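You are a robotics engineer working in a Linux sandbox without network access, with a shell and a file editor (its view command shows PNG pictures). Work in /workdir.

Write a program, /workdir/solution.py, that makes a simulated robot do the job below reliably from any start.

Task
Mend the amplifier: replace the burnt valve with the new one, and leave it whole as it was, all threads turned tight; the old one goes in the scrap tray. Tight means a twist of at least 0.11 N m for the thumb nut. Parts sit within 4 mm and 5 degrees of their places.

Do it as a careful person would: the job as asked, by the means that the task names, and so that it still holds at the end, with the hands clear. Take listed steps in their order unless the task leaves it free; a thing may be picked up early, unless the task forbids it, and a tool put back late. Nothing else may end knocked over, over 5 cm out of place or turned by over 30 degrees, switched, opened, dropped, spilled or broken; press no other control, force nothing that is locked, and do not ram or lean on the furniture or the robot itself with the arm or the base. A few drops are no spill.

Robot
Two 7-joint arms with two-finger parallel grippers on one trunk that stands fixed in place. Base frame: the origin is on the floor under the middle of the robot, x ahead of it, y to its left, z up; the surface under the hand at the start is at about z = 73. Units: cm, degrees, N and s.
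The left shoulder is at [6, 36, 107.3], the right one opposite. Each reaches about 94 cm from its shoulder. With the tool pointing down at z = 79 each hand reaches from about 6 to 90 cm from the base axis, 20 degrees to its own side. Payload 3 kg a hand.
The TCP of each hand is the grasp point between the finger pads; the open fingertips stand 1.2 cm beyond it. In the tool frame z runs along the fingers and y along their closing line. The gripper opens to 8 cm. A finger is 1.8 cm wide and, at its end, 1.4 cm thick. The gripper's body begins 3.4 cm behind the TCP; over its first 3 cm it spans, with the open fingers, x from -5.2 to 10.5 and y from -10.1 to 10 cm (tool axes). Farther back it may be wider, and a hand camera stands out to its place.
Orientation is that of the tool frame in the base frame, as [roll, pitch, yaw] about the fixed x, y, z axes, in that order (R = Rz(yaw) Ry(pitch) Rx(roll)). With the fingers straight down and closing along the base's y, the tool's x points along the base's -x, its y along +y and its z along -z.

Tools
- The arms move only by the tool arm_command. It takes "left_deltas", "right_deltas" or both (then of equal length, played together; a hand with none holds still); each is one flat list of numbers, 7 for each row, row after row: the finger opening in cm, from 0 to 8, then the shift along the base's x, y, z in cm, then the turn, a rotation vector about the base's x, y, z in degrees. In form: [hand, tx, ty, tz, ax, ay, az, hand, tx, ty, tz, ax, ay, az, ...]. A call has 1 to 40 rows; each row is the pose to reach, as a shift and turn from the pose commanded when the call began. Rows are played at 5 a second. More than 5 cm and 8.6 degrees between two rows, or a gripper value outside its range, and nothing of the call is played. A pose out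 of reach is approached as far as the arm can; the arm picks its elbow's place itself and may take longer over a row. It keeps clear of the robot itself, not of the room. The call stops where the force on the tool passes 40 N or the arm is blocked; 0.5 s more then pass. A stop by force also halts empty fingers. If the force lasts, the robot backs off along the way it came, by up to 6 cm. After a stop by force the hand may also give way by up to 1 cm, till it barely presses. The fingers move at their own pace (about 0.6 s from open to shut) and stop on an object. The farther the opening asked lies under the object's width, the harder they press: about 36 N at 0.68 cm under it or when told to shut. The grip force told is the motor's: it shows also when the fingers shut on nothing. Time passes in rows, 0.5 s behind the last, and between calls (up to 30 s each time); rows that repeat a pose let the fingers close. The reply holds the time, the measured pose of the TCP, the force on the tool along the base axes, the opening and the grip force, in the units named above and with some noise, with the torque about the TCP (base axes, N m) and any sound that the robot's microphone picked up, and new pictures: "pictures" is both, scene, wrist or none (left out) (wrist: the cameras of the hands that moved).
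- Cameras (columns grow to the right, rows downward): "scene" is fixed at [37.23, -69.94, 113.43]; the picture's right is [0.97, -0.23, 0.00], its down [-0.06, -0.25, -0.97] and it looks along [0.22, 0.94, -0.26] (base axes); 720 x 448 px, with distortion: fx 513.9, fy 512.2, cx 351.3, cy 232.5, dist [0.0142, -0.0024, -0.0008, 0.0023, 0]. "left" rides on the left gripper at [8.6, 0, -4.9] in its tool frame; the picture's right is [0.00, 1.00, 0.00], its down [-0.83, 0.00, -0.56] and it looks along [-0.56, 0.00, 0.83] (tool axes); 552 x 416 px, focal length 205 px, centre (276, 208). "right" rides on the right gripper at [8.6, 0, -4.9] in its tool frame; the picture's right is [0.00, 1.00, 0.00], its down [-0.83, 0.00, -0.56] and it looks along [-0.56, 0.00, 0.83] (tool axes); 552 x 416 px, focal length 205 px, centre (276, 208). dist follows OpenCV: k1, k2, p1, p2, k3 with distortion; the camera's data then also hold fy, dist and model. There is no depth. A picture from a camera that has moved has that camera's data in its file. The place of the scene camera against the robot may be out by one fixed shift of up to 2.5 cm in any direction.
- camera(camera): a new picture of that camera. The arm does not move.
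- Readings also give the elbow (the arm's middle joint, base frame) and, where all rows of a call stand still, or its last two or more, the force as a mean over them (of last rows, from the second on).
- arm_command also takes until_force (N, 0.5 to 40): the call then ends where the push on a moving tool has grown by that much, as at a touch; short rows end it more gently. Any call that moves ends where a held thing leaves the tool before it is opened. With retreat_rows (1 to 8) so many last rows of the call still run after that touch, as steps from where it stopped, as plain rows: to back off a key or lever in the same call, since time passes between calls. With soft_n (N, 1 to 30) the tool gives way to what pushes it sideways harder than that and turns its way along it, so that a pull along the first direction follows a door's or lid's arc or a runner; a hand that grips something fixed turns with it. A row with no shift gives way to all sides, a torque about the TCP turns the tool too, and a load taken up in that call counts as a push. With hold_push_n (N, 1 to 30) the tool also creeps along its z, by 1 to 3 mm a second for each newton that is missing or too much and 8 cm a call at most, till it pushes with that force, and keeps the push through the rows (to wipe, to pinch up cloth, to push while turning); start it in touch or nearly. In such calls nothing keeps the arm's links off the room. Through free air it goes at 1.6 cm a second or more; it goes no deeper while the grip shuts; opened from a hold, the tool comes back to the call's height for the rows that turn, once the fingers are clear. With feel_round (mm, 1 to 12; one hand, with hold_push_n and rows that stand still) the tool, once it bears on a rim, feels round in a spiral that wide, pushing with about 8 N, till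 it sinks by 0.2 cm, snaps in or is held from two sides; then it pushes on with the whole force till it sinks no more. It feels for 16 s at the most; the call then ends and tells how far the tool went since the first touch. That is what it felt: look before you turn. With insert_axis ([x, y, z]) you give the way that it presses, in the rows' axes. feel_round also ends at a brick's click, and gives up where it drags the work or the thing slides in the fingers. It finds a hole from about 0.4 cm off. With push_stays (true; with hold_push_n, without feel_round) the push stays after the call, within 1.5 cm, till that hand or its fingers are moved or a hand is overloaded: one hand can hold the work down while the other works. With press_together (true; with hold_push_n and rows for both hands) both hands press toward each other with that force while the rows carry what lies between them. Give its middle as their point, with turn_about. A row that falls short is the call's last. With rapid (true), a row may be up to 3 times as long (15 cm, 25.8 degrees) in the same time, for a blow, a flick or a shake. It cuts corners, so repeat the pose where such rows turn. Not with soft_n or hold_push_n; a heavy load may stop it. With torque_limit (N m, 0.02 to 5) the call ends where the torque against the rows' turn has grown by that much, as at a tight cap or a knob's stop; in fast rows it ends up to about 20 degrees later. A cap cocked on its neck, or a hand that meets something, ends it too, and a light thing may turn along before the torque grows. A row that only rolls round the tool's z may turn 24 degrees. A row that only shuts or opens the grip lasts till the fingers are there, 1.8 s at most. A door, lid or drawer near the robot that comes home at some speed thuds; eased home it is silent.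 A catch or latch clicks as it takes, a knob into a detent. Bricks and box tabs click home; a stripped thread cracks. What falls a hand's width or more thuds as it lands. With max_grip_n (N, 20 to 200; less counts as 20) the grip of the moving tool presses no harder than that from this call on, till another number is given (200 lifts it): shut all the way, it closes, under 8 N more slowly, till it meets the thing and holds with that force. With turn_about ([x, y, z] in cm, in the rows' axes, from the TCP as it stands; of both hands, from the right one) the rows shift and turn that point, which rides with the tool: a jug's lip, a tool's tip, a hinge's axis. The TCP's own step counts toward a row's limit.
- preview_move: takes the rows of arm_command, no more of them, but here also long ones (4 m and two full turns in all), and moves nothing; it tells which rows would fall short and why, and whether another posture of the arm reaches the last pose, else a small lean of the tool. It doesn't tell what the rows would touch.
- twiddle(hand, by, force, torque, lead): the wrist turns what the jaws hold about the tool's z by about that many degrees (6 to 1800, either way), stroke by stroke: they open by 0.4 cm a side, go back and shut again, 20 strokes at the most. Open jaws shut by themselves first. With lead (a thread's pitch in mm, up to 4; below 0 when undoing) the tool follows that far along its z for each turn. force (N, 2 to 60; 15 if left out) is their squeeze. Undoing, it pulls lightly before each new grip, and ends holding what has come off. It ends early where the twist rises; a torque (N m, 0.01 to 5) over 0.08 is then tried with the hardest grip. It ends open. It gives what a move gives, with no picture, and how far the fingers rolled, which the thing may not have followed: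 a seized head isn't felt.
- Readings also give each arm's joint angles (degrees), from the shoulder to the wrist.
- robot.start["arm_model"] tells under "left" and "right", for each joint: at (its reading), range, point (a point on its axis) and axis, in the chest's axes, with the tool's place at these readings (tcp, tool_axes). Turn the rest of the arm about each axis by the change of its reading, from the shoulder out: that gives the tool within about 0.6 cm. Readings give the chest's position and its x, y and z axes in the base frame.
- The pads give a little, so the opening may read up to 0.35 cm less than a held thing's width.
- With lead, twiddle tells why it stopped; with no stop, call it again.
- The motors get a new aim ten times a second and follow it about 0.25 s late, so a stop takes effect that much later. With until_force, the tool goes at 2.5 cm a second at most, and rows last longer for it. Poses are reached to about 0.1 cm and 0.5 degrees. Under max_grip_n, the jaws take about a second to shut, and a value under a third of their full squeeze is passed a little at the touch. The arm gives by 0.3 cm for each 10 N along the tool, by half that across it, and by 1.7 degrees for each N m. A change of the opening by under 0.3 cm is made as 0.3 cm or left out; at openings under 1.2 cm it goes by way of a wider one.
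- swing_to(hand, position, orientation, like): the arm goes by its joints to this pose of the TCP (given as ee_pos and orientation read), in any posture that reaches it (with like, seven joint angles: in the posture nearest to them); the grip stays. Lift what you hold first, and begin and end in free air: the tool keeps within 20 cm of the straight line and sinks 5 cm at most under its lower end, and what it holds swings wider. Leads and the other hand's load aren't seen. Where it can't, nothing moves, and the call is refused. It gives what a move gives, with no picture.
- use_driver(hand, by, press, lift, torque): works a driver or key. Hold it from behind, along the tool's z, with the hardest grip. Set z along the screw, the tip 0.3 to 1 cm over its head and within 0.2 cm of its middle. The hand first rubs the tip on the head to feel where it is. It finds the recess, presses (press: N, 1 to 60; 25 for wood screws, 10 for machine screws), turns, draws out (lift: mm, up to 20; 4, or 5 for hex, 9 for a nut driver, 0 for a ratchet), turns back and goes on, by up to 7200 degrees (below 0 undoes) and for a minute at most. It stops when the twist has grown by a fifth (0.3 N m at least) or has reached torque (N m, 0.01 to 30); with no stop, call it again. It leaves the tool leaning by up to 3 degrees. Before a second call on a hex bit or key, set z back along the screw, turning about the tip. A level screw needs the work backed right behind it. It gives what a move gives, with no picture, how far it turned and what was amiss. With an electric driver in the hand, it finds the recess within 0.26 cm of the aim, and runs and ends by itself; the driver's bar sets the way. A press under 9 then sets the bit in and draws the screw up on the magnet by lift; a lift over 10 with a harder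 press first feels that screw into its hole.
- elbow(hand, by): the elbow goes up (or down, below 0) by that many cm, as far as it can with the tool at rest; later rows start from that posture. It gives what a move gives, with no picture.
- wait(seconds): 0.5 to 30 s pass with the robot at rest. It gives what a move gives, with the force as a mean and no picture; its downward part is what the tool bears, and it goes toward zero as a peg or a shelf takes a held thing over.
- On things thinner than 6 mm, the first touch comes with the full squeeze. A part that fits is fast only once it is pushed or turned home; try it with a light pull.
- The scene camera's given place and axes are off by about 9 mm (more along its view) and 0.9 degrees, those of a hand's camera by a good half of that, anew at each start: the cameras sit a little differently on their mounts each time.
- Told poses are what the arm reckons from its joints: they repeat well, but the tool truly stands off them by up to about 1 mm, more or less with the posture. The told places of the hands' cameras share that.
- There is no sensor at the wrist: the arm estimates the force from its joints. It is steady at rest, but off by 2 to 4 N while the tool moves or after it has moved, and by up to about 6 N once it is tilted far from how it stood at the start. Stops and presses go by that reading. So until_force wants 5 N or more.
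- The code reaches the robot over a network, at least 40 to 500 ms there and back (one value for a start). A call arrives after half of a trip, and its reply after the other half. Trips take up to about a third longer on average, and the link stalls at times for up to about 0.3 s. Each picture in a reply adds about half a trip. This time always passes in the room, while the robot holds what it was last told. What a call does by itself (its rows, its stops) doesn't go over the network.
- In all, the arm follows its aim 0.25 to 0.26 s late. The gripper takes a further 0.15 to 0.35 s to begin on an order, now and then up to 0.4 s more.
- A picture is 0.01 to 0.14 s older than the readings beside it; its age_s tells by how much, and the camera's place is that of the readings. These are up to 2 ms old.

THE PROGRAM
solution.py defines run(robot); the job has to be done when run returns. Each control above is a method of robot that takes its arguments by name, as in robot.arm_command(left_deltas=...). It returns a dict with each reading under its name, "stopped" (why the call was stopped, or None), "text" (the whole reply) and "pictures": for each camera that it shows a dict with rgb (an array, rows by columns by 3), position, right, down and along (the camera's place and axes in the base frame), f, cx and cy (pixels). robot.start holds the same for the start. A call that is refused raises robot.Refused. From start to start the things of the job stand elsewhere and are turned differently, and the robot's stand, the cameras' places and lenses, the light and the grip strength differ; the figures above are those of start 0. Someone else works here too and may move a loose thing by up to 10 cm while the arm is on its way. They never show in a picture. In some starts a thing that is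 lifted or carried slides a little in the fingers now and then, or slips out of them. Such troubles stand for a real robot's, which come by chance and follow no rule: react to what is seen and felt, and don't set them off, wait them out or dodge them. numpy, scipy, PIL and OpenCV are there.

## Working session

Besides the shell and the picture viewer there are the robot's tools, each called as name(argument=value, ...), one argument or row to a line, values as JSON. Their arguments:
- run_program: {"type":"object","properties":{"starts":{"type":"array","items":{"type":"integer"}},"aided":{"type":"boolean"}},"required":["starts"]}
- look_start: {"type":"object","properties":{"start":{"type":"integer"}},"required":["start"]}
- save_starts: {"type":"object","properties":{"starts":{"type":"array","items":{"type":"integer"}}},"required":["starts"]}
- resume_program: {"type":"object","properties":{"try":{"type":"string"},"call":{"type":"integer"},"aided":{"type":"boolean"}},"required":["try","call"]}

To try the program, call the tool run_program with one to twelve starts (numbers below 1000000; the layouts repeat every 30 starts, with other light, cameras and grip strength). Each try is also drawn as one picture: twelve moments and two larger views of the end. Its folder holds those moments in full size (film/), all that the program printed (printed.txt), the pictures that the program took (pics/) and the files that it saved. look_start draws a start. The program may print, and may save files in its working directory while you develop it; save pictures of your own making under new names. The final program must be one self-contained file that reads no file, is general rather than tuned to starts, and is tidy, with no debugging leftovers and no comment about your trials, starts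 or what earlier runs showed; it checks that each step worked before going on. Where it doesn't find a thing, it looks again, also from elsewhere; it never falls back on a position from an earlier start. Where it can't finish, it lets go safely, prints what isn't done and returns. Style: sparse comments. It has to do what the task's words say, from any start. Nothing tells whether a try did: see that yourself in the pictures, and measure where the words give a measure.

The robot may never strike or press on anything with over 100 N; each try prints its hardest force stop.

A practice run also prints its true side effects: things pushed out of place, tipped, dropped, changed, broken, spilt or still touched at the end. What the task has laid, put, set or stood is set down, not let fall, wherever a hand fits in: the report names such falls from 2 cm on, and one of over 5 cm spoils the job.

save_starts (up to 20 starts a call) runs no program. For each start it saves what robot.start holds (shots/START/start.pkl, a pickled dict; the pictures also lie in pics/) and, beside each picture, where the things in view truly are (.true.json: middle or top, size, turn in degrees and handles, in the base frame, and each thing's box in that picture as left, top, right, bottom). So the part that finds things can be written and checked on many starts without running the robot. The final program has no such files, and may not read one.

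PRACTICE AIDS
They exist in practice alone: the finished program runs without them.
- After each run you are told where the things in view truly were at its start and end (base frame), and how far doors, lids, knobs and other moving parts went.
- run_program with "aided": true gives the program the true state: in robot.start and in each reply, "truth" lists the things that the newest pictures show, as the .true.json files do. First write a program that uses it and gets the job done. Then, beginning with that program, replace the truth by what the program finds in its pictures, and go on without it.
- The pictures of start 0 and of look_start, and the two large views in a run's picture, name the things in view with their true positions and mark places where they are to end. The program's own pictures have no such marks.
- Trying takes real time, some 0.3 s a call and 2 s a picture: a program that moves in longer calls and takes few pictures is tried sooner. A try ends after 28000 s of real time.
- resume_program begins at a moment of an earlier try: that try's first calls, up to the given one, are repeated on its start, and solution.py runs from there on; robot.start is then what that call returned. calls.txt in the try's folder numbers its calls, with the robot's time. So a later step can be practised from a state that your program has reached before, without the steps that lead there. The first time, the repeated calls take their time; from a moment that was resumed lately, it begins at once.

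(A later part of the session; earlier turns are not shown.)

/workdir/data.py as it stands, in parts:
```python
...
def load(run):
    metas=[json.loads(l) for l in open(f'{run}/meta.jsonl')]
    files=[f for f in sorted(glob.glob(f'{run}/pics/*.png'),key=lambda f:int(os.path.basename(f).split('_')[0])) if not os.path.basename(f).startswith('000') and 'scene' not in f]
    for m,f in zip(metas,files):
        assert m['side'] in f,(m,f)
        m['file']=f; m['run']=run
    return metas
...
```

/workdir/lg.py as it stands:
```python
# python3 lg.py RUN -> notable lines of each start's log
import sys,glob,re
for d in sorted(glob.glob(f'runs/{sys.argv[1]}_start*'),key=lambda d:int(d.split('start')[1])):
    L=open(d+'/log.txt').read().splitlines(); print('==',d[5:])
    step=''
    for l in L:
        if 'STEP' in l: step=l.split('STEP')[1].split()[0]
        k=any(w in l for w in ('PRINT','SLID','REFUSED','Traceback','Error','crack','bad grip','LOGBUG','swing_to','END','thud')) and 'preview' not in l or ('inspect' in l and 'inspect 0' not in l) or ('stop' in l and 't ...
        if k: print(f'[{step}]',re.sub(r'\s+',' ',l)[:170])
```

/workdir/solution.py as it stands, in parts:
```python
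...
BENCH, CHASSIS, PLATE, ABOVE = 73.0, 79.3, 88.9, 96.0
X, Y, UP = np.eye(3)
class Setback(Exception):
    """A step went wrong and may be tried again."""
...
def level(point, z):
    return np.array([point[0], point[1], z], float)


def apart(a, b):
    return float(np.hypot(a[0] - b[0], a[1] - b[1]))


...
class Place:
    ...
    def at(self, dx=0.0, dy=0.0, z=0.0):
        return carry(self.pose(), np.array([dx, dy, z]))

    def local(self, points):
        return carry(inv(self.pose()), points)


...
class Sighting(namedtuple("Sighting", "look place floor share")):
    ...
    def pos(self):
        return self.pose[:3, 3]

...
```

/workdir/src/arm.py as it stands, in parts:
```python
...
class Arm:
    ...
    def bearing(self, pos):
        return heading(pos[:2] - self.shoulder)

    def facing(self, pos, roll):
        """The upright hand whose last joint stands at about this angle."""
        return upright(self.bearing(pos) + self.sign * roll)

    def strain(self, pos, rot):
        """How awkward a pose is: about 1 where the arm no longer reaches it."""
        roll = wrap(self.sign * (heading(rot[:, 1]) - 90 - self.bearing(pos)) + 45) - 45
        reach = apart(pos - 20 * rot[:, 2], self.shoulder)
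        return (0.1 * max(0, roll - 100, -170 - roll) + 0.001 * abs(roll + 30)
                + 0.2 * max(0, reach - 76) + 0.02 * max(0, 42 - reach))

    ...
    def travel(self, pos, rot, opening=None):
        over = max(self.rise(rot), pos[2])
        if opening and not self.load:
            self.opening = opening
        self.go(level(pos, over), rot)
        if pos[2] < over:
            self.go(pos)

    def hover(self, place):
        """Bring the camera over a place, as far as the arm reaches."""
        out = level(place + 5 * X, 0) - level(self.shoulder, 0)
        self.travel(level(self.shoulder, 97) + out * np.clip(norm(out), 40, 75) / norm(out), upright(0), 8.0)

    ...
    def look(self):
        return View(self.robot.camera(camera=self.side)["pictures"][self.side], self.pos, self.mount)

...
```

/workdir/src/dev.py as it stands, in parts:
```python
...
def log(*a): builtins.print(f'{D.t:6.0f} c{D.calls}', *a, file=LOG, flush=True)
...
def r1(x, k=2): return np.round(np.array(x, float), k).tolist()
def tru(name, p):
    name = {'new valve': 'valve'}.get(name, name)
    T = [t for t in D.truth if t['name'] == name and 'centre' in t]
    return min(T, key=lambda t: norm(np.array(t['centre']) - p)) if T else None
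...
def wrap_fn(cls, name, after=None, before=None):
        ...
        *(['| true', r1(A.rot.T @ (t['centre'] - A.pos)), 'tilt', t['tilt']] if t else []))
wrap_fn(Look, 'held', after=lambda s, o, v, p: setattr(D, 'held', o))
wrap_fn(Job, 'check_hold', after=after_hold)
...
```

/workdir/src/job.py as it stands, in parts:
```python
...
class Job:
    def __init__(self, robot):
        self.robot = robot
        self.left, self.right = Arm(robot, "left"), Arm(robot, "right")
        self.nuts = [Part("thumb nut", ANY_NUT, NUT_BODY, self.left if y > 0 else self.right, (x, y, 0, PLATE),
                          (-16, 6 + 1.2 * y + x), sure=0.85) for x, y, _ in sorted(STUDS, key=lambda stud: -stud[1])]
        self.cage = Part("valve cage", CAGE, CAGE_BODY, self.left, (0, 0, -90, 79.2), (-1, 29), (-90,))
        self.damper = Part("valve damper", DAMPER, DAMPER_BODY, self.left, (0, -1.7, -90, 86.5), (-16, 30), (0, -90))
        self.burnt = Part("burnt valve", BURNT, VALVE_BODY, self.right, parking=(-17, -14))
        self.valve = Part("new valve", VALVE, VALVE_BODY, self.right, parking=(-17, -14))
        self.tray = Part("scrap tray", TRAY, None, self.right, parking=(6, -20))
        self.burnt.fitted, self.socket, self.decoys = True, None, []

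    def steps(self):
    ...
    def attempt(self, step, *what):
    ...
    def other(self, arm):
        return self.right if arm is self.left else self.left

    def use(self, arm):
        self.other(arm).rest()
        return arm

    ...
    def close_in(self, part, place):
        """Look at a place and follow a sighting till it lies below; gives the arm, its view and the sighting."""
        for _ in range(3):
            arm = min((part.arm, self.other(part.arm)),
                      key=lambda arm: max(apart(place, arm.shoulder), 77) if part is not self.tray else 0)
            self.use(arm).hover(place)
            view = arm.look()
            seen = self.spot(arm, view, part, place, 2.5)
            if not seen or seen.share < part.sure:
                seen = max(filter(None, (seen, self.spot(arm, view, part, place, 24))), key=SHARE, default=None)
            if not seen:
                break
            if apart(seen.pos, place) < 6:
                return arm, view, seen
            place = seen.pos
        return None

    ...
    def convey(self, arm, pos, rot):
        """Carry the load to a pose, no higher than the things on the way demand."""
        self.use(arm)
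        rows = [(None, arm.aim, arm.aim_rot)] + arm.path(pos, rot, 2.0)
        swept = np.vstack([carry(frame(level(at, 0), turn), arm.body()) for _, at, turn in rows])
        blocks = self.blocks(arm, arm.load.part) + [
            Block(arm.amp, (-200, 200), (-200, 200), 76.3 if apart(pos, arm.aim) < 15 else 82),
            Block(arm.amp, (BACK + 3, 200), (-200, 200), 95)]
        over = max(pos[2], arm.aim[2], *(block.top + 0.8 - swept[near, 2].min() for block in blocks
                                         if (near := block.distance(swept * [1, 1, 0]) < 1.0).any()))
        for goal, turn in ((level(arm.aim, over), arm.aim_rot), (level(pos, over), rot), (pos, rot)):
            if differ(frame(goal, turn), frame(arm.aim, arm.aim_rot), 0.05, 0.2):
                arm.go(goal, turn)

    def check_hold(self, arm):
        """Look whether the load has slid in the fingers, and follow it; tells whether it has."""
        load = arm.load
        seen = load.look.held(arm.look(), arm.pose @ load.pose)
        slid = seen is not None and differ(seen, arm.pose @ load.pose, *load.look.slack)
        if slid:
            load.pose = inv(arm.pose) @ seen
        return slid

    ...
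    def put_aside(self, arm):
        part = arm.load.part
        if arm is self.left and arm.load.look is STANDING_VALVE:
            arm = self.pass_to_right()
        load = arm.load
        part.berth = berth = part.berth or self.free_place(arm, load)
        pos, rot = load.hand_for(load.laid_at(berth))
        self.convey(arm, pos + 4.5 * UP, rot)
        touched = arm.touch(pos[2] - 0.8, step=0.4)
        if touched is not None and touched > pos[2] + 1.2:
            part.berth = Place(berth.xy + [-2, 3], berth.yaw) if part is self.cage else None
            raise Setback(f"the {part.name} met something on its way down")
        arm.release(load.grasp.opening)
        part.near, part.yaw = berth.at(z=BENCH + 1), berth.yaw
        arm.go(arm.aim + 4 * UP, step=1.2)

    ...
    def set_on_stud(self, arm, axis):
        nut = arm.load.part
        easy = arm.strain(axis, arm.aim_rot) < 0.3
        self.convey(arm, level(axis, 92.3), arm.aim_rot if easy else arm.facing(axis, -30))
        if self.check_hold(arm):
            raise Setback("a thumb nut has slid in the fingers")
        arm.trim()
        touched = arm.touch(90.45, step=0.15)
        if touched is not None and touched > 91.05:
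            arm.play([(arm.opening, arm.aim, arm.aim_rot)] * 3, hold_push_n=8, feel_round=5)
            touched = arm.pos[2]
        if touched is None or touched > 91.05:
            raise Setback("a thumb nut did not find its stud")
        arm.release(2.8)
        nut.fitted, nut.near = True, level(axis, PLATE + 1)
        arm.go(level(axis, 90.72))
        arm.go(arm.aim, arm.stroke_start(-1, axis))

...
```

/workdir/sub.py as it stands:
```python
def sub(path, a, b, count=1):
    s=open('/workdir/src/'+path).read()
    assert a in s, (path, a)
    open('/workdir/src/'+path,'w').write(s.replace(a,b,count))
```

run_program(
  starts=[14,15,16,17,18,20,21,22],
  aided=true,
)

```text
start 14: the program ran to its end; ended at 1483 s after 551 calls; force stops 0; side effects: none; picture: runs/029_start14/film.png
truly, at the start (base frame, cm): valve cage middle [58.6, 9.0, 85.5], turned -90.0 degrees; valve middle [36.4, -14.4, 74.5], turned 141.0 degrees; thumb nut middle [55.8, 17.8, 89.5], turned -90.0 degrees; thumb nut middle [61.4, 17.8, 89.5], turned -90.0 degrees; thumb nut middle [55.8, 0.2, 89.5], turned -90.0 degrees; thumb nut middle [61.4, 0.2, 89.5], turned -90.0 degrees; burnt valve middle [58.6, 4.4, 83.3], turned -90.0 degrees; scrap top [68.3, -14.0, 73.4], turned -90.0 degrees; valve amp middle [61.1, 9.0, 81.4], turned -90.0 degrees; scrap tray middle [68.3, -14.0, 74.6], turned -90.0 degrees; valve holder middle [55.3, -12.5, 73.9], turned -90.0 degrees; covered pickup middle [56.8, -27.3, 74.2], turned -94.0 degrees; tailpiece middle [71.3, -28.0, 73.7], turned -93.0 degrees
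truly, at the end (base frame, cm): valve cage middle [58.6, 8.9, 85.5], turned -90.0 degrees; valve middle [58.5, 4.4, 83.3], turned -170.0 degrees; thumb nut middle [55.7, 17.8, 89.5], turned -111.0 degrees; thumb nut middle [61.3, 17.8, 89.5], turned -111.0 degrees; thumb nut middle [55.8, 0.2, 89.5], turned -104.0 degrees; thumb nut middle [61.4, 0.2, 89.5], turned -106.0 degrees; burnt valve middle [68.7, -13.9, 74.9], turned -1.0 degrees; scrap top [68.4, -14.0, 73.4], turned -90.0 degrees; saddle box middle [52.1, 55.0, 73.8], turned -94.0 degrees; open-coil pickup middle [56.8, -34.5, 74.2], turned -87.0 degrees; jack box middle [59.7, 54.8, 73.9], turned -87.0 degrees; pick tin middle [52.3, 64.5, 73.8], turned -85.0 degrees; covered pickup middle [56.8, -27.3, 74.2], turned -94.0 degrees; guitar body middle [65.7, -63.0, 77.0], turned -90.0 degrees; pin box middle [59.9, 64.2, 73.8], turned -96.0 degrees; brown parts box right side middle [44.9, 73.9, 73.1], turned to 0.0 degrees (shut 90.0, open 0.0)
truly, parts that move: brown parts box right side turns from 90 (shut) to 0 (open) degrees: 0 at the start, 0 to 0 on the way, 0 at the end; brown parts box right back ear turns from 90 (shut) to 0 (open) degrees: 0 at the start, 0 to 0 on the way, 0 at the end; brown parts box right lid wing turns from 90 (shut) to 0 (open) degrees: 0 at the start, 0 to 0 on the way, 0 at the end; brown parts box right front ear turns from 90 (shut) to 0 (open) degrees: -0 at the start, -0 to -0 on the way, -0 at the end
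1483 The amplifier is mended.

start 15: the program ran to its end; ended at 1320 s after 532 calls; force stops 0; side effects: none; picture: runs/029_start15/film.png
truly, at the start (base frame, cm): valve cage middle [58.6, 9.0, 85.5], turned -90.0 degrees; valve middle [58.6, 10.2, 83.3], turned -90.0 degrees; valve middle [45.5, -0.7, 74.6], turned 11.0 degrees; thumb nut middle [55.8, 17.8, 89.5], turned -90.0 degrees; thumb nut middle [61.4, 17.8, 89.5], turned -90.0 degrees; thumb nut middle [55.8, 0.2, 89.5], turned -90.0 degrees; thumb nut middle [61.4, 0.2, 89.5], turned -90.0 degrees; burnt valve middle [58.6, 4.4, 83.3], turned -90.0 degrees; scrap top [68.3, -14.0, 73.4], turned -90.0 degrees; covered pickup middle [56.8, -27.3, 74.2], turned -94.0 degrees; open-coil pickup middle [56.8, -34.5, 74.2], turned -87.0 degrees; valve holder middle [55.3, -12.5, 73.9], turned -90.0 degrees; tailpiece middle [71.3, -28.0, 73.7], turned -93.0 degrees; scrap tray middle [68.3, -14.0, 74.6], turned -90.0 degrees; guitar bridge middle [70.8, -34.5, 73.6], turned -86.0 degrees; valve amp middle [61.1, 9.0, 81.4], turned -90.0 degrees
truly, at the end (base frame, cm): valve cage middle [58.6, 9.0, 85.5], turned -90.0 degrees; valve middle [58.5, 4.4, 83.3], turned 178.0 degrees; thumb nut middle [55.7, 17.8, 89.5], turned -108.0 degrees; thumb nut middle [61.3, 17.8, 89.5], turned -109.0 degrees; thumb nut middle [55.7, 0.2, 89.5], turned -104.0 degrees; thumb nut middle [61.3, 0.2, 89.5], turned -108.0 degrees; burnt valve middle [68.5, -13.9, 74.9], turned 0.0 degrees; scrap top [68.3, -14.0, 73.4], turned -90.0 degrees; saddle box middle [52.1, 55.0, 73.8], turned -94.0 degrees; open-coil pickup middle [56.8, -34.5, 74.2], turned -87.0 degrees; jack box middle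 [59.7, 54.8, 73.9], turned -87.0 degrees; pick tin middle [52.3, 64.5, 73.8], turned -85.0 degrees; covered pickup middle [56.8, -27.3, 74.2], turned -94.0 degrees; guitar body middle [65.7, -63.0, 77.0], turned -90.0 degrees; pin box middle [59.9, 64.2, 73.8], turned -96.0 degrees; brown parts box right side middle [44.9, 73.9, 73.1], turned to 0.0 degrees (shut 90.0, open 0.0)
truly, parts that move: brown parts box right side turns from 90 (shut) to 0 (open) degrees: 0 at the start, 0 to 0 on the way, 0 at the end; brown parts box right back ear turns from 90 (shut) to 0 (open) degrees: 0 at the start, 0 to 0 on the way, 0 at the end; brown parts box right front ear turns from 90 (shut) to 0 (open) degrees: -0 at the start, -0 to -0 on the way, -0 at the end; brown parts box right lid wing turns from 90 (shut) to 0 (open) degrees: 0 at the start, 0 to 0 on the way, 0 at the end
1320 The amplifier is mended.

start 16: the program ran to its end; ended at 1385 s after 557 calls; force stops 0; side effects: none; picture: runs/029_start16/film.png
truly, at the start (base frame, cm): valve cage middle [58.6, 14.0, 85.5], turned -90.0 degrees; valve middle [58.6, 15.2, 83.3], turned -90.0 degrees; valve middle [47.3, 5.5, 74.5], turned 130.0 degrees; thumb nut middle [55.8, 22.8, 89.5], turned -90.0 degrees; thumb nut middle [61.4, 22.8, 89.5], turned -90.0 degrees; thumb nut middle [55.8, 5.2, 89.5], turned -90.0 degrees; thumb nut middle [61.4, 5.2, 89.5], turned -90.0 degrees; burnt valve middle [58.6, 9.4, 83.3], turned -90.0 degrees; scrap top [68.3, -9.0, 73.4], turned -90.0 degrees; valve amp middle [61.1, 14.0, 81.4], turned -90.0 degrees; leaflet middle [86.3, 24.2, 86.3], turned -73.0 degrees; scrap tray middle [68.3, -9.0, 74.6], turned -90.0 degrees; tailpiece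 middle [71.3, -23.0, 73.7], turned -93.0 degrees; covered pickup middle [56.8, -22.3, 74.2], turned -94.0 degrees
truly, at the end (base frame, cm): valve cage middle [58.5, 14.1, 85.5], turned -90.0 degrees; thumb nut middle [55.7, 22.8, 89.5], turned -141.0 degrees; thumb nut middle [61.3, 22.8, 89.5], turned -102.0 degrees; thumb nut middle [55.7, 5.2, 89.5], turned -98.0 degrees; thumb nut middle [61.3, 5.2, 89.5], turned -99.0 degrees; burnt valve middle [68.2, -8.8, 74.9], turned 2.0 degrees; scrap top [68.3, -9.0, 73.4], turned -90.0 degrees; open-coil pickup middle [56.8, -29.5, 74.2], turned -87.0 degrees; guitar body middle [65.7, -58.0, 77.0], turned -90.0 degrees; covered pickup middle [56.8, -22.3, 74.2], turned -94.0 degrees
truly, parts that move: brown parts box right side turns from 90 (shut) to 0 (open) degrees: 0 at the start, 0 to 0 on the way, 0 at the end
1385 The amplifier is mended.

start 17: the program ran to its end; ended at 1302 s after 556 calls; force stops 0; side effects: none; picture: runs/029_start17/film.png
truly, at the start (base frame, cm): valve cage middle [63.6, 14.0, 85.5], turned -90.0 degrees; valve middle [63.6, 15.2, 83.3], turned -90.0 degrees; valve middle [50.4, 18.6, 74.5], turned -149.0 degrees; thumb nut middle [60.8, 22.8, 89.5], turned -90.0 degrees; thumb nut middle [66.4, 22.8, 89.5], turned -90.0 degrees; thumb nut middle [60.8, 5.2, 89.5], turned -90.0 degrees; thumb nut middle [66.4, 5.2, 89.5], turned -90.0 degrees; burnt valve middle [63.6, 9.4, 83.3], turned -90.0 degrees; scrap top [73.3, -9.0, 73.4], turned -90.0 degrees; covered pickup middle [61.8, -22.3, 74.2], turned -94.0 degrees; open-coil pickup middle [61.8, -29.5, 74.2], turned -87.0 degrees; valve holder middle [60.3, -7.5, 73.9], turned -90.0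 degrees; tailpiece middle [76.3, -23.0, 73.7], turned -93.0 degrees; scrap tray middle [73.3, -9.0, 74.6], turned -90.0 degrees; guitar bridge middle [75.8, -29.5, 73.6], turned -86.0 degrees; valve amp middle [66.1, 14.0, 81.4], turned -90.0 degrees
truly, at the end (base frame, cm): valve cage middle [63.5, 14.0, 85.5], turned -90.0 degrees; valve middle [63.5, 9.4, 83.3], turned -171.0 degrees; thumb nut middle [60.7, 22.8, 89.5], turned -103.0 degrees; thumb nut middle [66.3, 22.8, 89.5], turned -104.0 degrees; thumb nut middle [60.7, 5.2, 89.5], turned -103.0 degrees; thumb nut middle [66.3, 5.2, 89.5], turned -100.0 degrees; burnt valve middle [73.6, -8.9, 74.9], turned 0.0 degrees; scrap top [73.3, -9.0, 73.4], turned -90.0 degrees; open-coil pickup middle [61.8, -29.5, 74.2], turned -87.0 degrees; jack box middle [64.7, 59.8, 73.9], turned -87.0 degrees; guitar body middle [70.7, -58.0, 77.0], turned -90.0 degrees; covered pickup middle [61.8, -22.3, 74.2], turned -94.0 degrees
truly, parts that move: brown parts box right side turns from 90 (shut) to 0 (open) degrees: 0 at the start, 0 to 0 on the way, 0 at the end; brown parts box right back ear turns from 90 (shut) to 0 (open) degrees: 0 at the start, 0 to 0 on the way, 0 at the end; brown parts box right lid wing turns from 90 (shut) to 0 (open) degrees: 0 at the start, 0 to 0 on the way, 0 at the end
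1302 The amplifier is mended.

start 18: the program ran to its end; ended at 1267 s after 540 calls; force stops 0; side effects: none; picture: runs/029_start18/film.png
truly, at the start (base frame, cm): valve cage middle [58.6, 14.0, 85.5], turned -90.0 degrees; valve middle [58.6, 15.2, 83.3], turned -90.0 degrees; valve middle [41.0, -10.4, 74.5], turned 137.0 degrees; thumb nut middle [55.8, 22.8, 89.5], turned -90.0 degrees; thumb nut middle [61.4, 22.8, 89.5], turned -90.0 degrees; thumb nut middle [55.8, 5.2, 89.5], turned -90.0 degrees; thumb nut middle [61.4, 5.2, 89.5], turned -90.0 degrees; burnt valve middle [58.6, 9.4, 83.3], turned -90.0 degrees; scrap top [68.3, -9.0, 73.4], turned -90.0 degrees; covered pickup middle [56.8, -22.3, 74.2], turned -94.0 degrees; scrap tray middle [68.3, -9.0, 74.6], turned -90.0 degrees; valve holder middle [55.3, -7.5, 73.9], turned -90.0 degrees; tailpiece middle [71.3, -23.0, 73.7], turned -93.0 degrees; open-coil pickup middle [56.8, -29.5, 74.2], turned -87.0 degrees; valve amp middle [61.1, 14.0, 81.4], turned -90.0 degrees; guitar bridge middle [70.8, -29.5, 73.6], turned -86.0 degrees
truly, at the end (base frame, cm): valve cage middle [58.6, 13.9, 85.5], turned -90.0 degrees; thumb nut middle [55.7, 22.8, 89.5], turned -112.0 degrees; thumb nut middle [61.3, 22.8, 89.5], turned -108.0 degrees; thumb nut middle [55.7, 5.2, 89.5], turned -110.0 degrees; thumb nut middle [61.3, 5.2, 89.5], turned -118.0 degrees; burnt valve middle [68.1, -8.8, 74.9], turned 0.0 degrees; scrap top [68.3, -9.0, 73.4], turned -90.0 degrees; saddle box middle [52.1, 60.0, 73.8], turned -94.0 degrees; open-coil pickup middle [56.8, -29.5, 74.2], turned -87.0 degrees; jack box middle [59.7, 59.8, 73.9], turned -87.0 degrees; guitar body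 middle [65.7, -58.0, 77.0], turned -90.0 degrees; pick tin middle [52.3, 69.5, 73.8], turned -85.0 degrees; covered pickup middle [56.8, -22.3, 74.2], turned -94.0 degrees; pin box middle [59.9, 69.2, 73.8], turned -96.0 degrees
truly, parts that move: brown parts box right back ear turns from 90 (shut) to 0 (open) degrees: 0 at the start, 0 to 0 on the way, 0 at the end; brown parts box right lid wing turns from 90 (shut) to 0 (open) degrees: 0 at the start, 0 to 0 on the way, 0 at the end; brown parts box right side turns from 90 (shut) to 0 (open) degrees: 0 at the start, 0 to 0 on the way, 0 at the end
1267 The amplifier is mended.

start 20: the program ran to its end; ended at 1308 s after 578 calls; force stops 0; side effects: none; picture: runs/029_start20/film.png
truly, at the start (base frame, cm): valve cage middle [58.6, 9.0, 85.5], turned -90.0 degrees; valve middle [58.6, 10.2, 83.3], turned -90.0 degrees; valve middle [48.0, 1.8, 74.5], turned 129.0 degrees; thumb nut middle [55.8, 17.8, 89.5], turned -90.0 degrees; thumb nut middle [61.4, 17.8, 89.5], turned -90.0 degrees; thumb nut middle [55.8, 0.2, 89.5], turned -90.0 degrees; thumb nut middle [61.4, 0.2, 89.5], turned -90.0 degrees; burnt valve middle [58.6, 4.4, 83.3], turned -90.0 degrees; scrap top [68.3, -14.0, 73.4], turned -90.0 degrees; valve amp middle [61.2, 9.0, 81.4], turned -90.0 degrees; valve holder middle [55.3, -12.5, 73.9], turned -90.0 degrees; covered pickup middle [56.8, -27.3, 74.2], turned -94.0 degrees; scrap tray middle [68.3, -14.0, 74.6], turned -90.0 degrees
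truly, at the end (base frame, cm): valve cage middle [58.5, 9.1, 85.5], turned -90.0 degrees; valve middle [58.5, 10.2, 83.3], turned -90.0 degrees; valve middle [58.5, 4.4, 83.3], turned -152.0 degrees; thumb nut middle [55.7, 17.8, 89.5], turned -114.0 degrees; thumb nut middle [61.3, 17.8, 89.5], turned -107.0 degrees; thumb nut middle [55.7, 0.2, 89.5], turned -98.0 degrees; thumb nut middle [61.3, 0.2, 89.5], turned -101.0 degrees; burnt valve middle [67.8, -13.9, 74.9], turned 0.0 degrees; scrap top [68.2, -14.0, 73.4], turned -90.0 degrees; open-coil pickup middle [56.8, -34.5, 74.2], turned -87.0 degrees; covered pickup middle [56.8, -27.3, 74.2], turned -94.0 degrees; guitar body middle [65.7, -63.0, 77.0], turned -90.0 degrees; guitar bridge middle [70.8, -34.5, 73.6], turned -86.0 degrees
truly, parts that move: brown parts box right side turns from 90 (shut) to 0 (open) degrees: 0 at the start, 0 to 0 on the way, 0 at the end
1308 The amplifier is mended.

start 21: the program ran to its end; ended at 1425 s after 529 calls; force stops 0; side effects: none; picture: runs/029_start21/film.png
truly, at the start (base frame, cm): valve cage middle [63.6, 9.0, 85.5], turned -90.0 degrees; valve middle [63.6, 10.2, 83.3], turned -90.0 degrees; valve middle [53.8, -20.4, 74.6], turned 176.0 degrees; thumb nut middle [60.8, 17.8, 89.5], turned -90.0 degrees; thumb nut middle [66.4, 17.8, 89.5], turned -90.0 degrees; thumb nut middle [60.8, 0.2, 89.5], turned -90.0 degrees; thumb nut middle [66.4, 0.2, 89.5], turned -90.0 degrees; burnt valve middle [63.6, 4.4, 83.3], turned -90.0 degrees; scrap top [73.3, -14.0, 73.4], turned -90.0 degrees; valve holder middle [60.3, -12.5, 73.9], turned -90.0 degrees; covered pickup middle [61.8, -27.3, 74.2], turned -94.0 degrees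; saddle box middle [57.1, 55.0, 73.8], turned -94.0 degrees; valve amp middle [66.2, 9.0, 81.4], turned -90.0 degrees
truly, at the end (base frame, cm): valve cage middle [63.6, 9.0, 85.5], turned -90.0 degrees; valve middle [63.5, 10.2, 83.3], turned -90.0 degrees; valve middle [63.5, 4.4, 83.3], turned -178.0 degrees; thumb nut middle [60.7, 17.8, 89.5], turned -110.0 degrees; thumb nut middle [66.3, 17.8, 89.5], turned -108.0 degrees; thumb nut middle [60.7, 0.2, 89.5], turned -110.0 degrees; thumb nut middle [66.3, 0.2, 89.5], turned -105.0 degrees; burnt valve middle [73.6, -13.8, 74.9], turned 0.0 degrees; scrap top [73.3, -14.0, 73.4], turned -90.0 degrees; open-coil pickup middle [61.8, -34.5, 74.2], turned -87.0 degrees; covered pickup middle [61.8, -27.3, 74.2], turned -94.0 degrees; guitar body middle [70.7, -63.0, 77.0], turned -90.0 degrees
truly, parts that move: brown parts box right front ear turns from 90 (shut) to 0 (open) degrees: -0 at the start, -0 to -0 on the way, -0 at the end; brown parts box right back ear turns from 90 (shut) to 0 (open) degrees: 0 at the start, 0 to 0 on the way, 0 at the end; brown parts box right lid wing turns from 90 (shut) to 0 (open) degrees: 0 at the start, 0 to 0 on the way, 0 at the end; brown parts box right side turns from 90 (shut) to 0 (open) degrees: 0 at the start, 0 to 0 on the way, 0 at the end
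1425 The amplifier is mended.

start 22: the program ran to its end; ended at 1595 s after 758 calls; force stops 0; side effects: va nut3 on the floor; picture: runs/029_start22/film.png
truly, at the start (base frame, cm): valve cage middle [58.6, 19.0, 85.5], turned -90.0 degrees; valve middle [58.6, 20.2, 83.3], turned -90.0 degrees; valve middle [41.8, 10.4, 74.5], turned 153.0 degrees; thumb nut middle [55.8, 27.8, 89.5], turned -90.0 degrees; thumb nut middle [61.4, 27.8, 89.5], turned -90.0 degrees; thumb nut middle [55.8, 10.2, 89.5], turned -90.0 degrees; thumb nut middle [61.4, 10.2, 89.5], turned -90.0 degrees; burnt valve middle [58.6, 14.4, 83.3], turned -90.0 degrees; scrap top [68.3, -4.0, 73.4], turned -90.0 degrees; valve amp middle [61.2, 19.0, 81.4], turned -90.0 degrees; scrap tray middle [68.3, -4.0, 74.6], turned -90.0 degrees; valve holder middle [55.3, -2.5, 73.9], turned -90.0 degrees; covered pickup middle [56.8, -17.3, 74.2], turned -94.0 degrees; leaflet middle [85.4, 8.8, 86.3], turned -87.0 degrees; tailpiece middle [71.3, -18.0, 73.7], turned -93.0 degrees; open-coil pickup middle [56.8, -24.5, 74.2], turned -87.0 degrees
truly, at the end (base frame, cm): valve cage middle [58.5, 19.0, 85.5], turned -90.0 degrees; valve middle [58.5, 20.2, 83.3], turned -90.0 degrees; valve middle [58.6, 14.4, 83.3], turned 172.0 degrees; thumb nut middle [55.7, 27.8, 89.5], turned -106.0 degrees; thumb nut middle [61.3, 27.8, 89.5], turned -129.0 degrees; thumb nut middle [55.8, 10.2, 89.5], turned -91.0 degrees; burnt valve middle [69.7, -4.0, 75.0], turned 0.0 degrees; scrap top [68.4, -4.0, 73.4], turned -90.0 degrees; guitar body middle [65.7, -53.0, 77.0], turned -90.0 degrees; saddle box middle [52.1, 65.0, 73.8], turned -94.0 degrees; jack box middle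 [59.7, 64.8, 73.9], turned -87.0 degrees; open-coil pickup middle [56.8, -24.5, 74.2], turned -87.0 degrees; valve amp middle [61.1, 19.0, 81.4], turned -90.0 degrees
truly, parts that move: brown parts box right side turns from 90 (shut) to 0 (open) degrees: 0 at the start, 0 to 0 on the way, 0 at the end; brown parts box right back ear turns from 90 (shut) to 0 (open) degrees: 0 at the start, 0 to 0 on the way, 0 at the end; brown parts box right lid wing turns from 90 (shut) to 0 (open) degrees: 0 at the start, 0 to 0 on the way, 0 at the end; brown parts box right front ear turns from 90 (shut) to 0 (open) degrees: -0 at the start, -0 to -0 on the way, -0 at the end; brown parts box inner wall turns from 90 (shut) to 0 (open) degrees: -0 at the start, -0 to -0 on the way, -0 at the end; brown parts box wall top turns from 90 (shut) to 0 (open) degrees: -0 at the start, -0 to -0 on the way, -0 at the end; brown parts box front wall turns from 90 (shut) to 0 (open) degrees: -0 at the start, -0 to -0 on the way, -0 at the end; brown parts box back wall turns from 90 (shut) to 0 (open) degrees: -0 at the start, -0 to -0 on the way, -0 at the end
461 Setback: the valve cage slipped out of the fingers
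1189 Setback: the thumb nut slipped out of the fingers
1304 Setback: what looked like a thumb nut is not one, or has moved
1405 Setback: what looked like a thumb nut is not one, or has moved
1509 Setback: what looked like a thumb nut is not one, or has moved
1540 Setback: the right hand did not get where it was sent
1564 Setback: the right hand did not get where it was sent
1586 Setback: the right hand did not get where it was sent
1595 Not done: turn a thumb nut tight
```

```bash
cd /workdir && python3 lg.py 029 && grep -A32 "STEP 14" runs/029_start22/log.txt | cut -c1-190
```

```text
== 029_start14
[2]  56 c33 preview every row is in reach ['every row is in reach', 'pictures', 'stopped', 'text', 'truth']
[6]  493 c166 LOGBUG free_place TypeError('<lambda>() takes 4 positional arguments but 5 were given')
[7]  534 c189 LOGBUG free_place TypeError('<lambda>() takes 4 positional arguments but 5 were given')
[9]  664 c247 LOGBUG free_place TypeError('<lambda>() takes 4 positional arguments but 5 were given')
[16]  1483 c551 PRINT The amplifier is mended.
[16]  1483 c551 END cpu 13
== 029_start15
[2]  47 c33 preview every row is in reach ['every row is in reach', 'pictures', 'stopped', 'text', 'truth']
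[6]  456 c170 LOGBUG free_place TypeError('<lambda>() takes 4 positional arguments but 5 were given')
[7]  492 c192 LOGBUG free_place TypeError('<lambda>() takes 4 positional arguments but 5 were given')
[16]  1320 c532 PRINT The amplifier is mended.
[16]  1320 c532 END cpu 12
== 029_start16
[2]  50 c33 preview every row is in reach ['every row is in reach', 'pictures', 'stopped', 'text', 'truth']
[6]  465 c168 LOGBUG free_place TypeError('<lambda>() takes 4 positional arguments but 5 were given')
[7]  502 c190 LOGBUG free_place TypeError('<lambda>() takes 4 positional arguments but 5 were given')
[9]  624 c250 LOGBUG free_place TypeError('<lambda>() takes 4 positional arguments but 5 were given')
[16]  1385 c557 PRINT The amplifier is mended.
[16]  1385 c557 END cpu 13
== 029_start17
[2]  44 c33 preview every row is in reach ['every row is in reach', 'pictures', 'stopped', 'text', 'truth']
[6]  440 c168 LOGBUG free_place TypeError('<lambda>() takes 4 positional arguments but 5 were given')
[7]  473 c190 LOGBUG free_place TypeError('<lambda>() takes 4 positional arguments but 5 were given')
[9]  588 c249 LOGBUG free_place TypeError('<lambda>() takes 4 positional arguments but 5 were given')
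[16]  1302 c556 PRINT The amplifier is mended.
[16]  1302 c556 END cpu 14
== 029_start18
[2]  44 c33 preview every row is in reach ['every row is in reach', 'pictures', 'stopped', 'text', 'truth']
[6]  439 c168 LOGBUG free_place TypeError('<lambda>() takes 4 positional arguments but 5 were given')
[7]  471 c192 LOGBUG free_place TypeError('<lambda>() takes 4 positional arguments but 5 were given')
[16]  1267 c540 PRINT The amplifier is mended.
[16]  1267 c540 END cpu 12
== 029_start20
[2]  42 c33 preview every row is in reach ['every row is in reach', 'pictures', 'stopped', 'text', 'truth']
[6]  430 c168 LOGBUG free_place TypeError('<lambda>() takes 4 positional arguments but 5 were given')
[7]  463 c191 LOGBUG free_place TypeError('<lambda>() takes 4 positional arguments but 5 were given')
[9]  571 c249 LOGBUG free_place TypeError('<lambda>() takes 4 positional arguments but 5 were given')
[9]  604 c272 LOGBUG free_place TypeError('<lambda>() takes 4 positional arguments but 5 were given')
[16]  1308 c578 PRINT The amplifier is mended.
[16]  1308 c578 END cpu 14
== 029_start21
[2]  54 c33 preview every row is in reach ['every row is in reach', 'pictures', 'stopped', 'text', 'truth']
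[6]  487 c166 LOGBUG free_place TypeError('<lambda>() takes 4 positional arguments but 5 were given')
[7]  528 c189 LOGBUG free_place TypeError('<lambda>() takes 4 positional arguments but 5 were given')
[16]  1425 c529 PRINT The amplifier is mended.
[16]  1425 c529 END cpu 12
== 029_start22
[2]  46 c33 preview every row is in reach ['every row is in reach', 'pictures', 'stopped', 'text', 'truth']
[6]  443 c167 LOGBUG free_place TypeError('<lambda>() takes 4 positional arguments but 5 were given')
[6]  461 c178 ['heard: thud']
[6]  461 c178 PRINT Setback: the valve cage slipped out of the fingers
[6]  472 c187 LOGBUG free_place TypeError('<lambda>() takes 4 positional arguments but 5 were given')
[7]  502 c209 LOGBUG free_place TypeError('<lambda>() takes 4 positional arguments but 5 were given')
[15]  1189 c517 ['heard: thud']
[15]  1189 c517 PRINT Setback: the thumb nut slipped out of the fingers
[15]  1193 c518 ['heard: thud, thud, thud, thud']
[15]  1304 c588 PRINT Setback: what looked like a thumb nut is not one, or has moved
[15]  1405 c651 PRINT Setback: what looked like a thumb nut is not one, or has moved
[15]  1509 c719 PRINT Setback: what looked like a thumb nut is not one, or has moved
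[15]  1540 c732 PRINT Setback: the right hand did not get where it was sent
[15]  1564 c743 PRINT Setback: the right hand did not get where it was sent
[15]  1586 c754 PRINT Setback: the right hand did not get where it was sent
[16]  1595 c758 PRINT Not done: turn a thumb nut tight
[16]  1595 c758 END cpu 26
  1023 c446 STEP 14 thumb nut
  1030 c449   #75 check_amp [0.06, 0.0] 0.0 alike 0.76
  1032 c451   #76 find right ANY_NUT [46.88, 8.48, 73.8] yaw 0.0 share 1.00 | err [-0.12, -0.12] z 73.6 yaw -82.0 tilt 0
  1041 c458   #78 inspect 0 NUT [47.08, 8.48, 73.88] yaw 0.0 share 0.82 | err [0.08, -0.12] z 73.6 yaw -82.0 tilt 0
  1048 c463   #79 again NUT [47.06, 8.49, 73.88] yaw 0.0 share 0.97 | err [0.06, -0.11] z 73.6 yaw -82.0 tilt 0
  1049 c465   #80 again NUT [47.08, 8.47, 73.88] yaw 0.0 share 0.99 | err [0.08, -0.13] z 73.6 yaw -82.0 tilt 0
  1053 c467   grip right thumb nut 1.89 [47.04, 8.5, 74.42] handy
  1060 c472   #81 hold  pose [0.0, 0.0, 0.54] 0.0 now ([0.01, -0.0, 0.51], 0.5) | true [0.06, 0.11, 0.82] tilt 0
  1063 c473    stop right [55.89, 10.11, 90.8] touch
  1153 c490    stop right [55.75, 10.08, 90.34] he twist at the wrist rose to the torque asked for
  1153 c490    twiddle fingers rolled: 2.0; strokes: 2; stopped: the twist at the wrist rose to the torque asked for [55.75, 10.08, 90.34]
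  1159 c494    stop right [55.83, 10.08, 91.44] touch
  1160 c495 STEP 15 thumb nut
  1163 c497   #82 check_amp [-0.08, -0.12] 0.4 alike 0.77
  1165 c499   #83 find right ANY_NUT [41.04, 18.46, 73.8] yaw 0.0 share 1.00 | err [-0.06, -0.24] z 73.6 yaw -85.0 tilt 0
  1174 c506   #85 inspect 0 NUT [41.19, 18.66, 73.88] yaw 0.0 share 0.80 | err [0.09, -0.04] z 73.6 yaw -85.0 tilt 0
  1180 c511   #86 again NUT [41.15, 18.66, 73.88] yaw 0.0 share 0.97 | err [0.05, -0.04] z 73.6 yaw -85.0 tilt 0
  1182 c513   #87 again NUT [41.16, 18.68, 73.88] yaw 0.0 share 1.00 | err [0.06, -0.02] z 73.6 yaw -85.0 tilt 0
  1186 c515   grip right thumb nut 1.85 [41.15, 18.71, 74.4] handy
  1189 c517    ['heard: thud']
  1189 c517    stop right [41.04, 18.68, 89.31] the held thing left the tool; the commanded pose is now the measured o
  1189 c517 PRINT Setback: the thumb nut slipped out of the fingers
  1193 c518    ['heard: thud, thud, thud, thud']
  1199 c523   #88 check_amp [-0.06, -0.14] 0.4 alike 0.77
  1293 c581   #112 find right ANY_NUT [53.27, -0.31, 73.8] yaw 0.0 share 0.73 | err [-2.53, -10.51] z 89.5 yaw -91.0 tilt 0
  1304 c588 PRINT Setback: what looked like a thumb nut is not one, or has moved
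  1315 c594   #115 check_amp [-0.08, -0.17] 0.6 alike 0.75
  1394 c644   #137 find right ANY_NUT [55.13, -0.05, 73.8] yaw 0.0 share 0.73 | err [-0.67, -10.25] z 89.5 yaw -91.0 tilt 0
  1405 c651 PRINT Setback: what looked like a thumb nut is not one, or has moved
  1416 c657   #140 check_amp [-0.08, -0.12] 0.4 alike 0.77
  1499 c712   #165 find left ANY_NUT [24.19, 58.39, 73.8] yaw 0.0 share 0.83 | err [-31.51, 30.59] z 89.5 yaw -106.0 tilt 0
  1509 c719 PRINT Setback: what looked like a thumb nut is not one, or has moved
  1525 c726   #168 check_amp [-0.08, -0.12] 0.6 alike 0.78
```

```bash
cd /workdir
sed -i 's/after=lambda j, o, A, l: log(f.  #{D.n} berth/after=lambda j, o, A, l, *a: log(f'"'"'  #{D.n} berth/' src/dev.py; sed -i "s/ and 'preview' not in l or/ and 'preview' not in l or/; s/and 'left the' not in l)/and 'left the' not in l and 'preview' not in l)/" lg.py; tail -22 runs/029_start22/log.txt | cut -c1-170; grep -c resid runs/029_start*/log.txt; grep -B3 -A8 "cage slipped" runs/029_start22/log.txt | cut -c1-170; grep -h "hold" runs/029_start1[45]/log.txt | cut -c1-130
```

```text
  1304 c588 PRINT Setback: what looked like a thumb nut is not one, or has moved
  1315 c594   #115 check_amp [-0.08, -0.17] 0.6 alike 0.75
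  1394 c644   #137 find right ANY_NUT [55.13, -0.05, 73.8] yaw 0.0 share 0.73 | err [-0.67, -10.25] z 89.5 yaw -91.0 tilt 0
  1405 c651 PRINT Setback: what looked like a thumb nut is not one, or has moved
  1416 c657   #140 check_amp [-0.08, -0.12] 0.4 alike 0.77
  1499 c712   #165 find left ANY_NUT [24.19, 58.39, 73.8] yaw 0.0 share 0.83 | err [-31.51, 30.59] z 89.5 yaw -106.0 tilt 0
  1509 c719 PRINT Setback: what looked like a thumb nut is not one, or has moved
  1525 c726   #168 check_amp [-0.08, -0.12] 0.6 alike 0.78
  1539 c731    resid right [2.39, -18.91, 2.49] [-0.1, -0.1, 0.2] [35.0, 33.0, 97.0] q7 77.9
  1540 c732    resid right [2.39, -18.94, 2.5] [0.0, -0.1, 0.2] [35.0, 33.0, 97.0] q7 77.8
  1540 c732 PRINT Setback: the right hand did not get where it was sent
  1548 c737   #170 check_amp [0.02, 0.02] 0.3 alike 0.77
  1563 c742    resid right [2.42, -19.14, 2.73] [-0.2, -0.1, -0.2] [35.0, 33.0, 97.0] q7 77.4
  1564 c743    resid right [2.44, -19.17, 2.73] [-0.1, -0.1, -0.2] [35.0, 33.0, 97.0] q7 77.4
  1564 c743 PRINT Setback: the right hand did not get where it was sent
  1571 c748   #172 check_amp [0.0, 0.0] 0.3 alike 0.78
  1585 c753    resid right [2.4, -18.84, 2.56] [0.0, -0.1, 0.3] [35.0, 33.0, 97.0] q7 77.6
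  1586 c754    resid right [2.4, -18.84, 2.57] [0.0, -0.1, 0.3] [35.0, 33.0, 97.0] q7 77.6
  1586 c754 PRINT Setback: the right hand did not get where it was sent
  1586 c754 STEP 16
  1595 c758 PRINT Not done: turn a thumb nut tight
  1595 c758 END cpu 26
runs/029_start14/log.txt:0
runs/029_start15/log.txt:0
runs/029_start16/log.txt:0
runs/029_start17/log.txt:0
runs/029_start18/log.txt:1
runs/029_start20/log.txt:0
runs/029_start21/log.txt:0
runs/029_start22/log.txt:6
   453 c174   grip left valve cage 0.93 [58.57, 19.04, 91.38] handy
   461 c178    ['heard: thud']
   461 c178    stop left [57.55, 48.08, 96.27] the held thing left the tool; the commanded pose is now the measured o
   461 c178 PRINT Setback: the valve cage slipped out of the fingers
   470 c183   #32 find left CAGE [55.77, 47.11, 82.7] yaw -68.6 share 0.99 | err [-0.13, 0.11] z 79.3 yaw -69.0 tilt 0
   472 c187 LOGBUG free_place TypeError('<lambda>() takes 4 positional arguments but 5 were given')
   476 c190   #34 again CAGE [55.76, 47.12, 82.7] yaw -68.7 share 0.96 | err [-0.14, 0.12] z 79.3 yaw -69.0 tilt 0
   477 c192   #35 again CAGE [55.76, 47.1, 82.7] yaw -68.8 share 0.90 | err [-0.14, 0.1] z 79.3 yaw -69.0 tilt 0
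   482 c194   grip left valve cage 0.93 [55.72, 47.18, 85.21] handy
   489 c198    stop left [57.53, 48.11, 85.19] touch
   492 c200 STEP 7 valve damper
   497 c203   #36 check_amp [-0.04, -0.06] 0.2 alike 0.74
   815 c319   #54 hold  pose [0.0, 0.0, -0.1] 0.0 now ([0.19, 0.02, -0.08], 0.0) | true [0.21, -0.01, 0.66] tilt 0
   859 c344   #60 hold  pose [0.0, 0.0, 2.5] 0.0 now ([-1.58, -0.12, 10.68], 0.3) | true [-0.05, -0.03, 5.82] tilt 0
   918 c375   #68 hold  pose [0.0, 0.0, 0.54] 0.0 now ([0.08, 0.01, 0.5], 0.6) | true [0.02, 0.03, 0.82] tilt 0
  1063 c423   #75 hold  pose [0.0, 0.0, 0.54] 0.0 now ([-0.03, 0.03, 0.56], 1.7) | true [0.04, 0.06, 0.73] tilt 0
  1217 c474   #82 hold  pose [0.0, 0.0, 0.54] 0.0 now ([0.23, 0.01, 0.36], 0.4) | true [-0.03, -0.02, 0.79] tilt 0
  1366 c523   #89 hold  pose [0.0, 0.0, 0.54] 0.0 now ([-0.05, -0.01, 0.6], 0.6) | true [-0.01, -0.01, 0.78] tilt 0
   703 c299   #49 hold  pose [0.0, 0.0, -0.1] 0.0 now ([-0.04, 0.01, -0.03], -0.1) | true [-0.01, -0.07, 0.64] tilt 0
   741 c324   #55 hold  pose [0.0, 0.0, 2.5] 0.0 now ([-1.75, 0.06, 10.78], -0.0) | true [-0.02, -0.02, 5.85] tilt 0
   792 c356   #63 hold  pose [0.0, 0.0, 0.54] 0.0 now ([-0.02, 0.02, 0.53], 0.9) | true [0.06, -0.11, 0.81] tilt 0
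   928 c406   #70 hold  pose [0.0, 0.0, 0.54] 0.0 now ([-0.04, 0.02, 0.63], 0.9) | true [0.11, -0.01, 0.85] tilt 0
  1070 c456   #77 hold  pose [0.0, 0.0, 0.54] 0.0 now ([0.08, 0.0, 0.47], 0.3) | true [0.01, -0.03, 0.75] tilt 0
  1208 c505   #84 hold  pose [0.0, 0.0, 0.54] 0.0 now ([0.02, 0.0, 0.51], 0.6) | true [0.06, -0.01, 0.69] tilt 1
```

```bash
cd /workdir && cat > p4.py <<'E'
from sub import sub
sub('arm.py','''                + 0.2 * max(0, reach - 76) + 0.02 * max(0, 42 - reach))''','''                + 0.2 * max(0, reach - 76) + 0.02 * max(0, 42 - reach) + 0.1 * max(0, -self.sign * self.bearing(pos) - 56))''')
sub('job.py','''            arm = min((part.arm, self.other(part.arm)),
                      key=lambda arm: max(apart(place, arm.shoulder), 77) if part is not self.tray else 0)
            self.use(arm).hover(place)''','''            arm = part.arm if part is self.tray else min(
                (part.arm, self.other(part.arm)), key=lambda arm: max(arm.strain(place, arm.facing(place, -30)), 0.35))
            self.use(arm).hover(place, 105 if part is self.cage else 97)''')
sub('arm.py','''    def hover(self, place):''','''    def hover(self, place, z=97):''')
sub('arm.py','level(self.shoulder, 97) + out','level(self.shoulder, z) + out')
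sub('job.py','(-16, 6 + 1.2 * y + x), sure=0.85)','(-13.8 + x, 2.55 * y), sure=0.85)')
sub('job.py','(0, -1.7, -90, 86.5), (-16, 30), (0, -90))','(0, -1.7, -90, 86.5), (-14, 32), (0, -90))')
sub('job.py','76.3 if apart(pos, arm.aim) < 15 else 82','76.3 if apart(pos, arm.aim) < 30 else 82')
sub('job.py','''    def check_hold(self, arm):''','''    def via_side(self, arm, rot):
        """Take a nut up or down beside the amplifier, where it would fall far from the bench's edges."""
        self.convey(arm, arm.amp.at(1, 22.5 * arm.sign, 78.8), rot)

    def check_hold(self, arm):''')
sub('job.py','''        self.convey(arm, pos + 4.5 * UP, rot)
        touched''','''        if part in self.nuts and arm.aim[2] > PLATE:
            self.via_side(arm, arm.aim_rot)
        self.convey(arm, pos + 4.5 * UP, rot)
        touched''')
sub('job.py','''        easy = arm.strain(axis, arm.aim_rot) < 0.3
        self.convey(arm, level(axis, 92.3), arm.aim_rot if easy else arm.facing(axis, -30))
''','''        rot = arm.aim_rot if arm.strain(axis, arm.aim_rot) < 0.3 else arm.facing(axis, -30)
        if arm.aim[2] < PLATE:
            self.via_side(arm, rot)
        self.convey(arm, level(axis, 92.3), rot)
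''')
sub('dev.py',"wrap_fn(Look, 'held', after","wrap_fn(CageLook, 'held', after=lambda s, o, v, p: setattr(D, 'held', o))\nwrap_fn(Look, 'held', after")
E
python3 p4.py && cat > inj.py <<'E'

# ---- practice only: drop injection ----
class I: plan = {}; gone = 0.0; at = None; rng = np.random.default_rng(); last = None
def arm_drop(A, o, load):
    todo = I.plan.get(load.part.name)
    I.gone, I.at = 0.0, None
    if todo and todo[0][0](A):
        I.at = I.rng.uniform(*todo[0][1]); log('  ARMED', load.part.name, round(I.at, 1))
wrap_fn(Arm, 'grip', after=arm_drop)
_play = Arm.play
def play(A, poses, **k):
    if A.load and I.at is not None:
        p = A.aim
        for i, (_, q, _r) in enumerate(poses):
            I.gone += norm(q - p); p = q
            if I.gone > I.at:
                load, A.load, I.at = A.load, None, None; I.plan[load.part.name].pop(0)
                wide = load.grasp.width + 2.5
                rest = (poses[i:] + [poses[-1]] * 3)[:3]
                _play(A, poses[:i] + [(wide, q, r) for _, q, r in rest])
                load.part.near, load.part.astray, I.last = A.pos, True, load.part
                log('  DROPPED', load.part.name, r1(A.pos, 1), 'local', r1(A.amp.local(A.pos), 1))
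                raise Setback(f"the {load.part.name} slipped out of the fingers")
    return _play(A, poses, **k)
Arm.play = play
E
cat > e11.py <<'E'
exec_ = None
def survey(job, arm, place):
    for roll in (80, -20, -120):
        rot = arm.facing(place, roll)
        job.use(arm).travel(level(place, 105 if I.last is job.cage else 99) + 3 * rot[:, 0], rot, 8.0)
        arm.look()
class Done(Exception): pass
def experiment(robot):
    job = Job(robot)
    high = lambda A: A.side == 'left' and A.pos[2] > 85.4 and norm(A.amp.local(A.pos)[:2]) < 8
    kind = I.rng.choice(3, p=[0.45, 0.3, 0.25])
    I.plan = [{'valve cage': [(high, (11, 33))] * 4}, {'valve damper': [(high, (3, 20))] * 3, 'burnt valve': [(high, (3, 16))]},
              {'burnt valve': [(high, (3, 16))] * 2}][kind]
    settle = job.settle
    def after():
        settle()
        part, I.last2 = I.last, None
        if part:
            arm = job.left
            job.use(arm).hover(part.near, 106); arm.look()
            t = tru(part.name, part.near); log('  LANDED', t and {k: t[k] for k in t if k != 'size'}, t and r1(arm.amp.local(np.array(t['centre'])), 1))
            survey(job, arm, np.array(t['centre']) if t else part.near); I.last = None
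            if not t or part is job.burnt or t['tilt'] > 5 or t['foot_top_z'][0] > 73.3 and abs(t['foot_top_z'][0] - part.seat[3]) > 0.4: raise Done
    job.settle = after
    try:
        for s in job.steps()[:9]:
            if not job.attempt(*s[1:]): break
    except Done: pass
E
cat inj.py e11.py > v/x.py && ./b.sh dev v/x.py && python3 -m py_compile solution.py
```

```text
1624 solution.py
```

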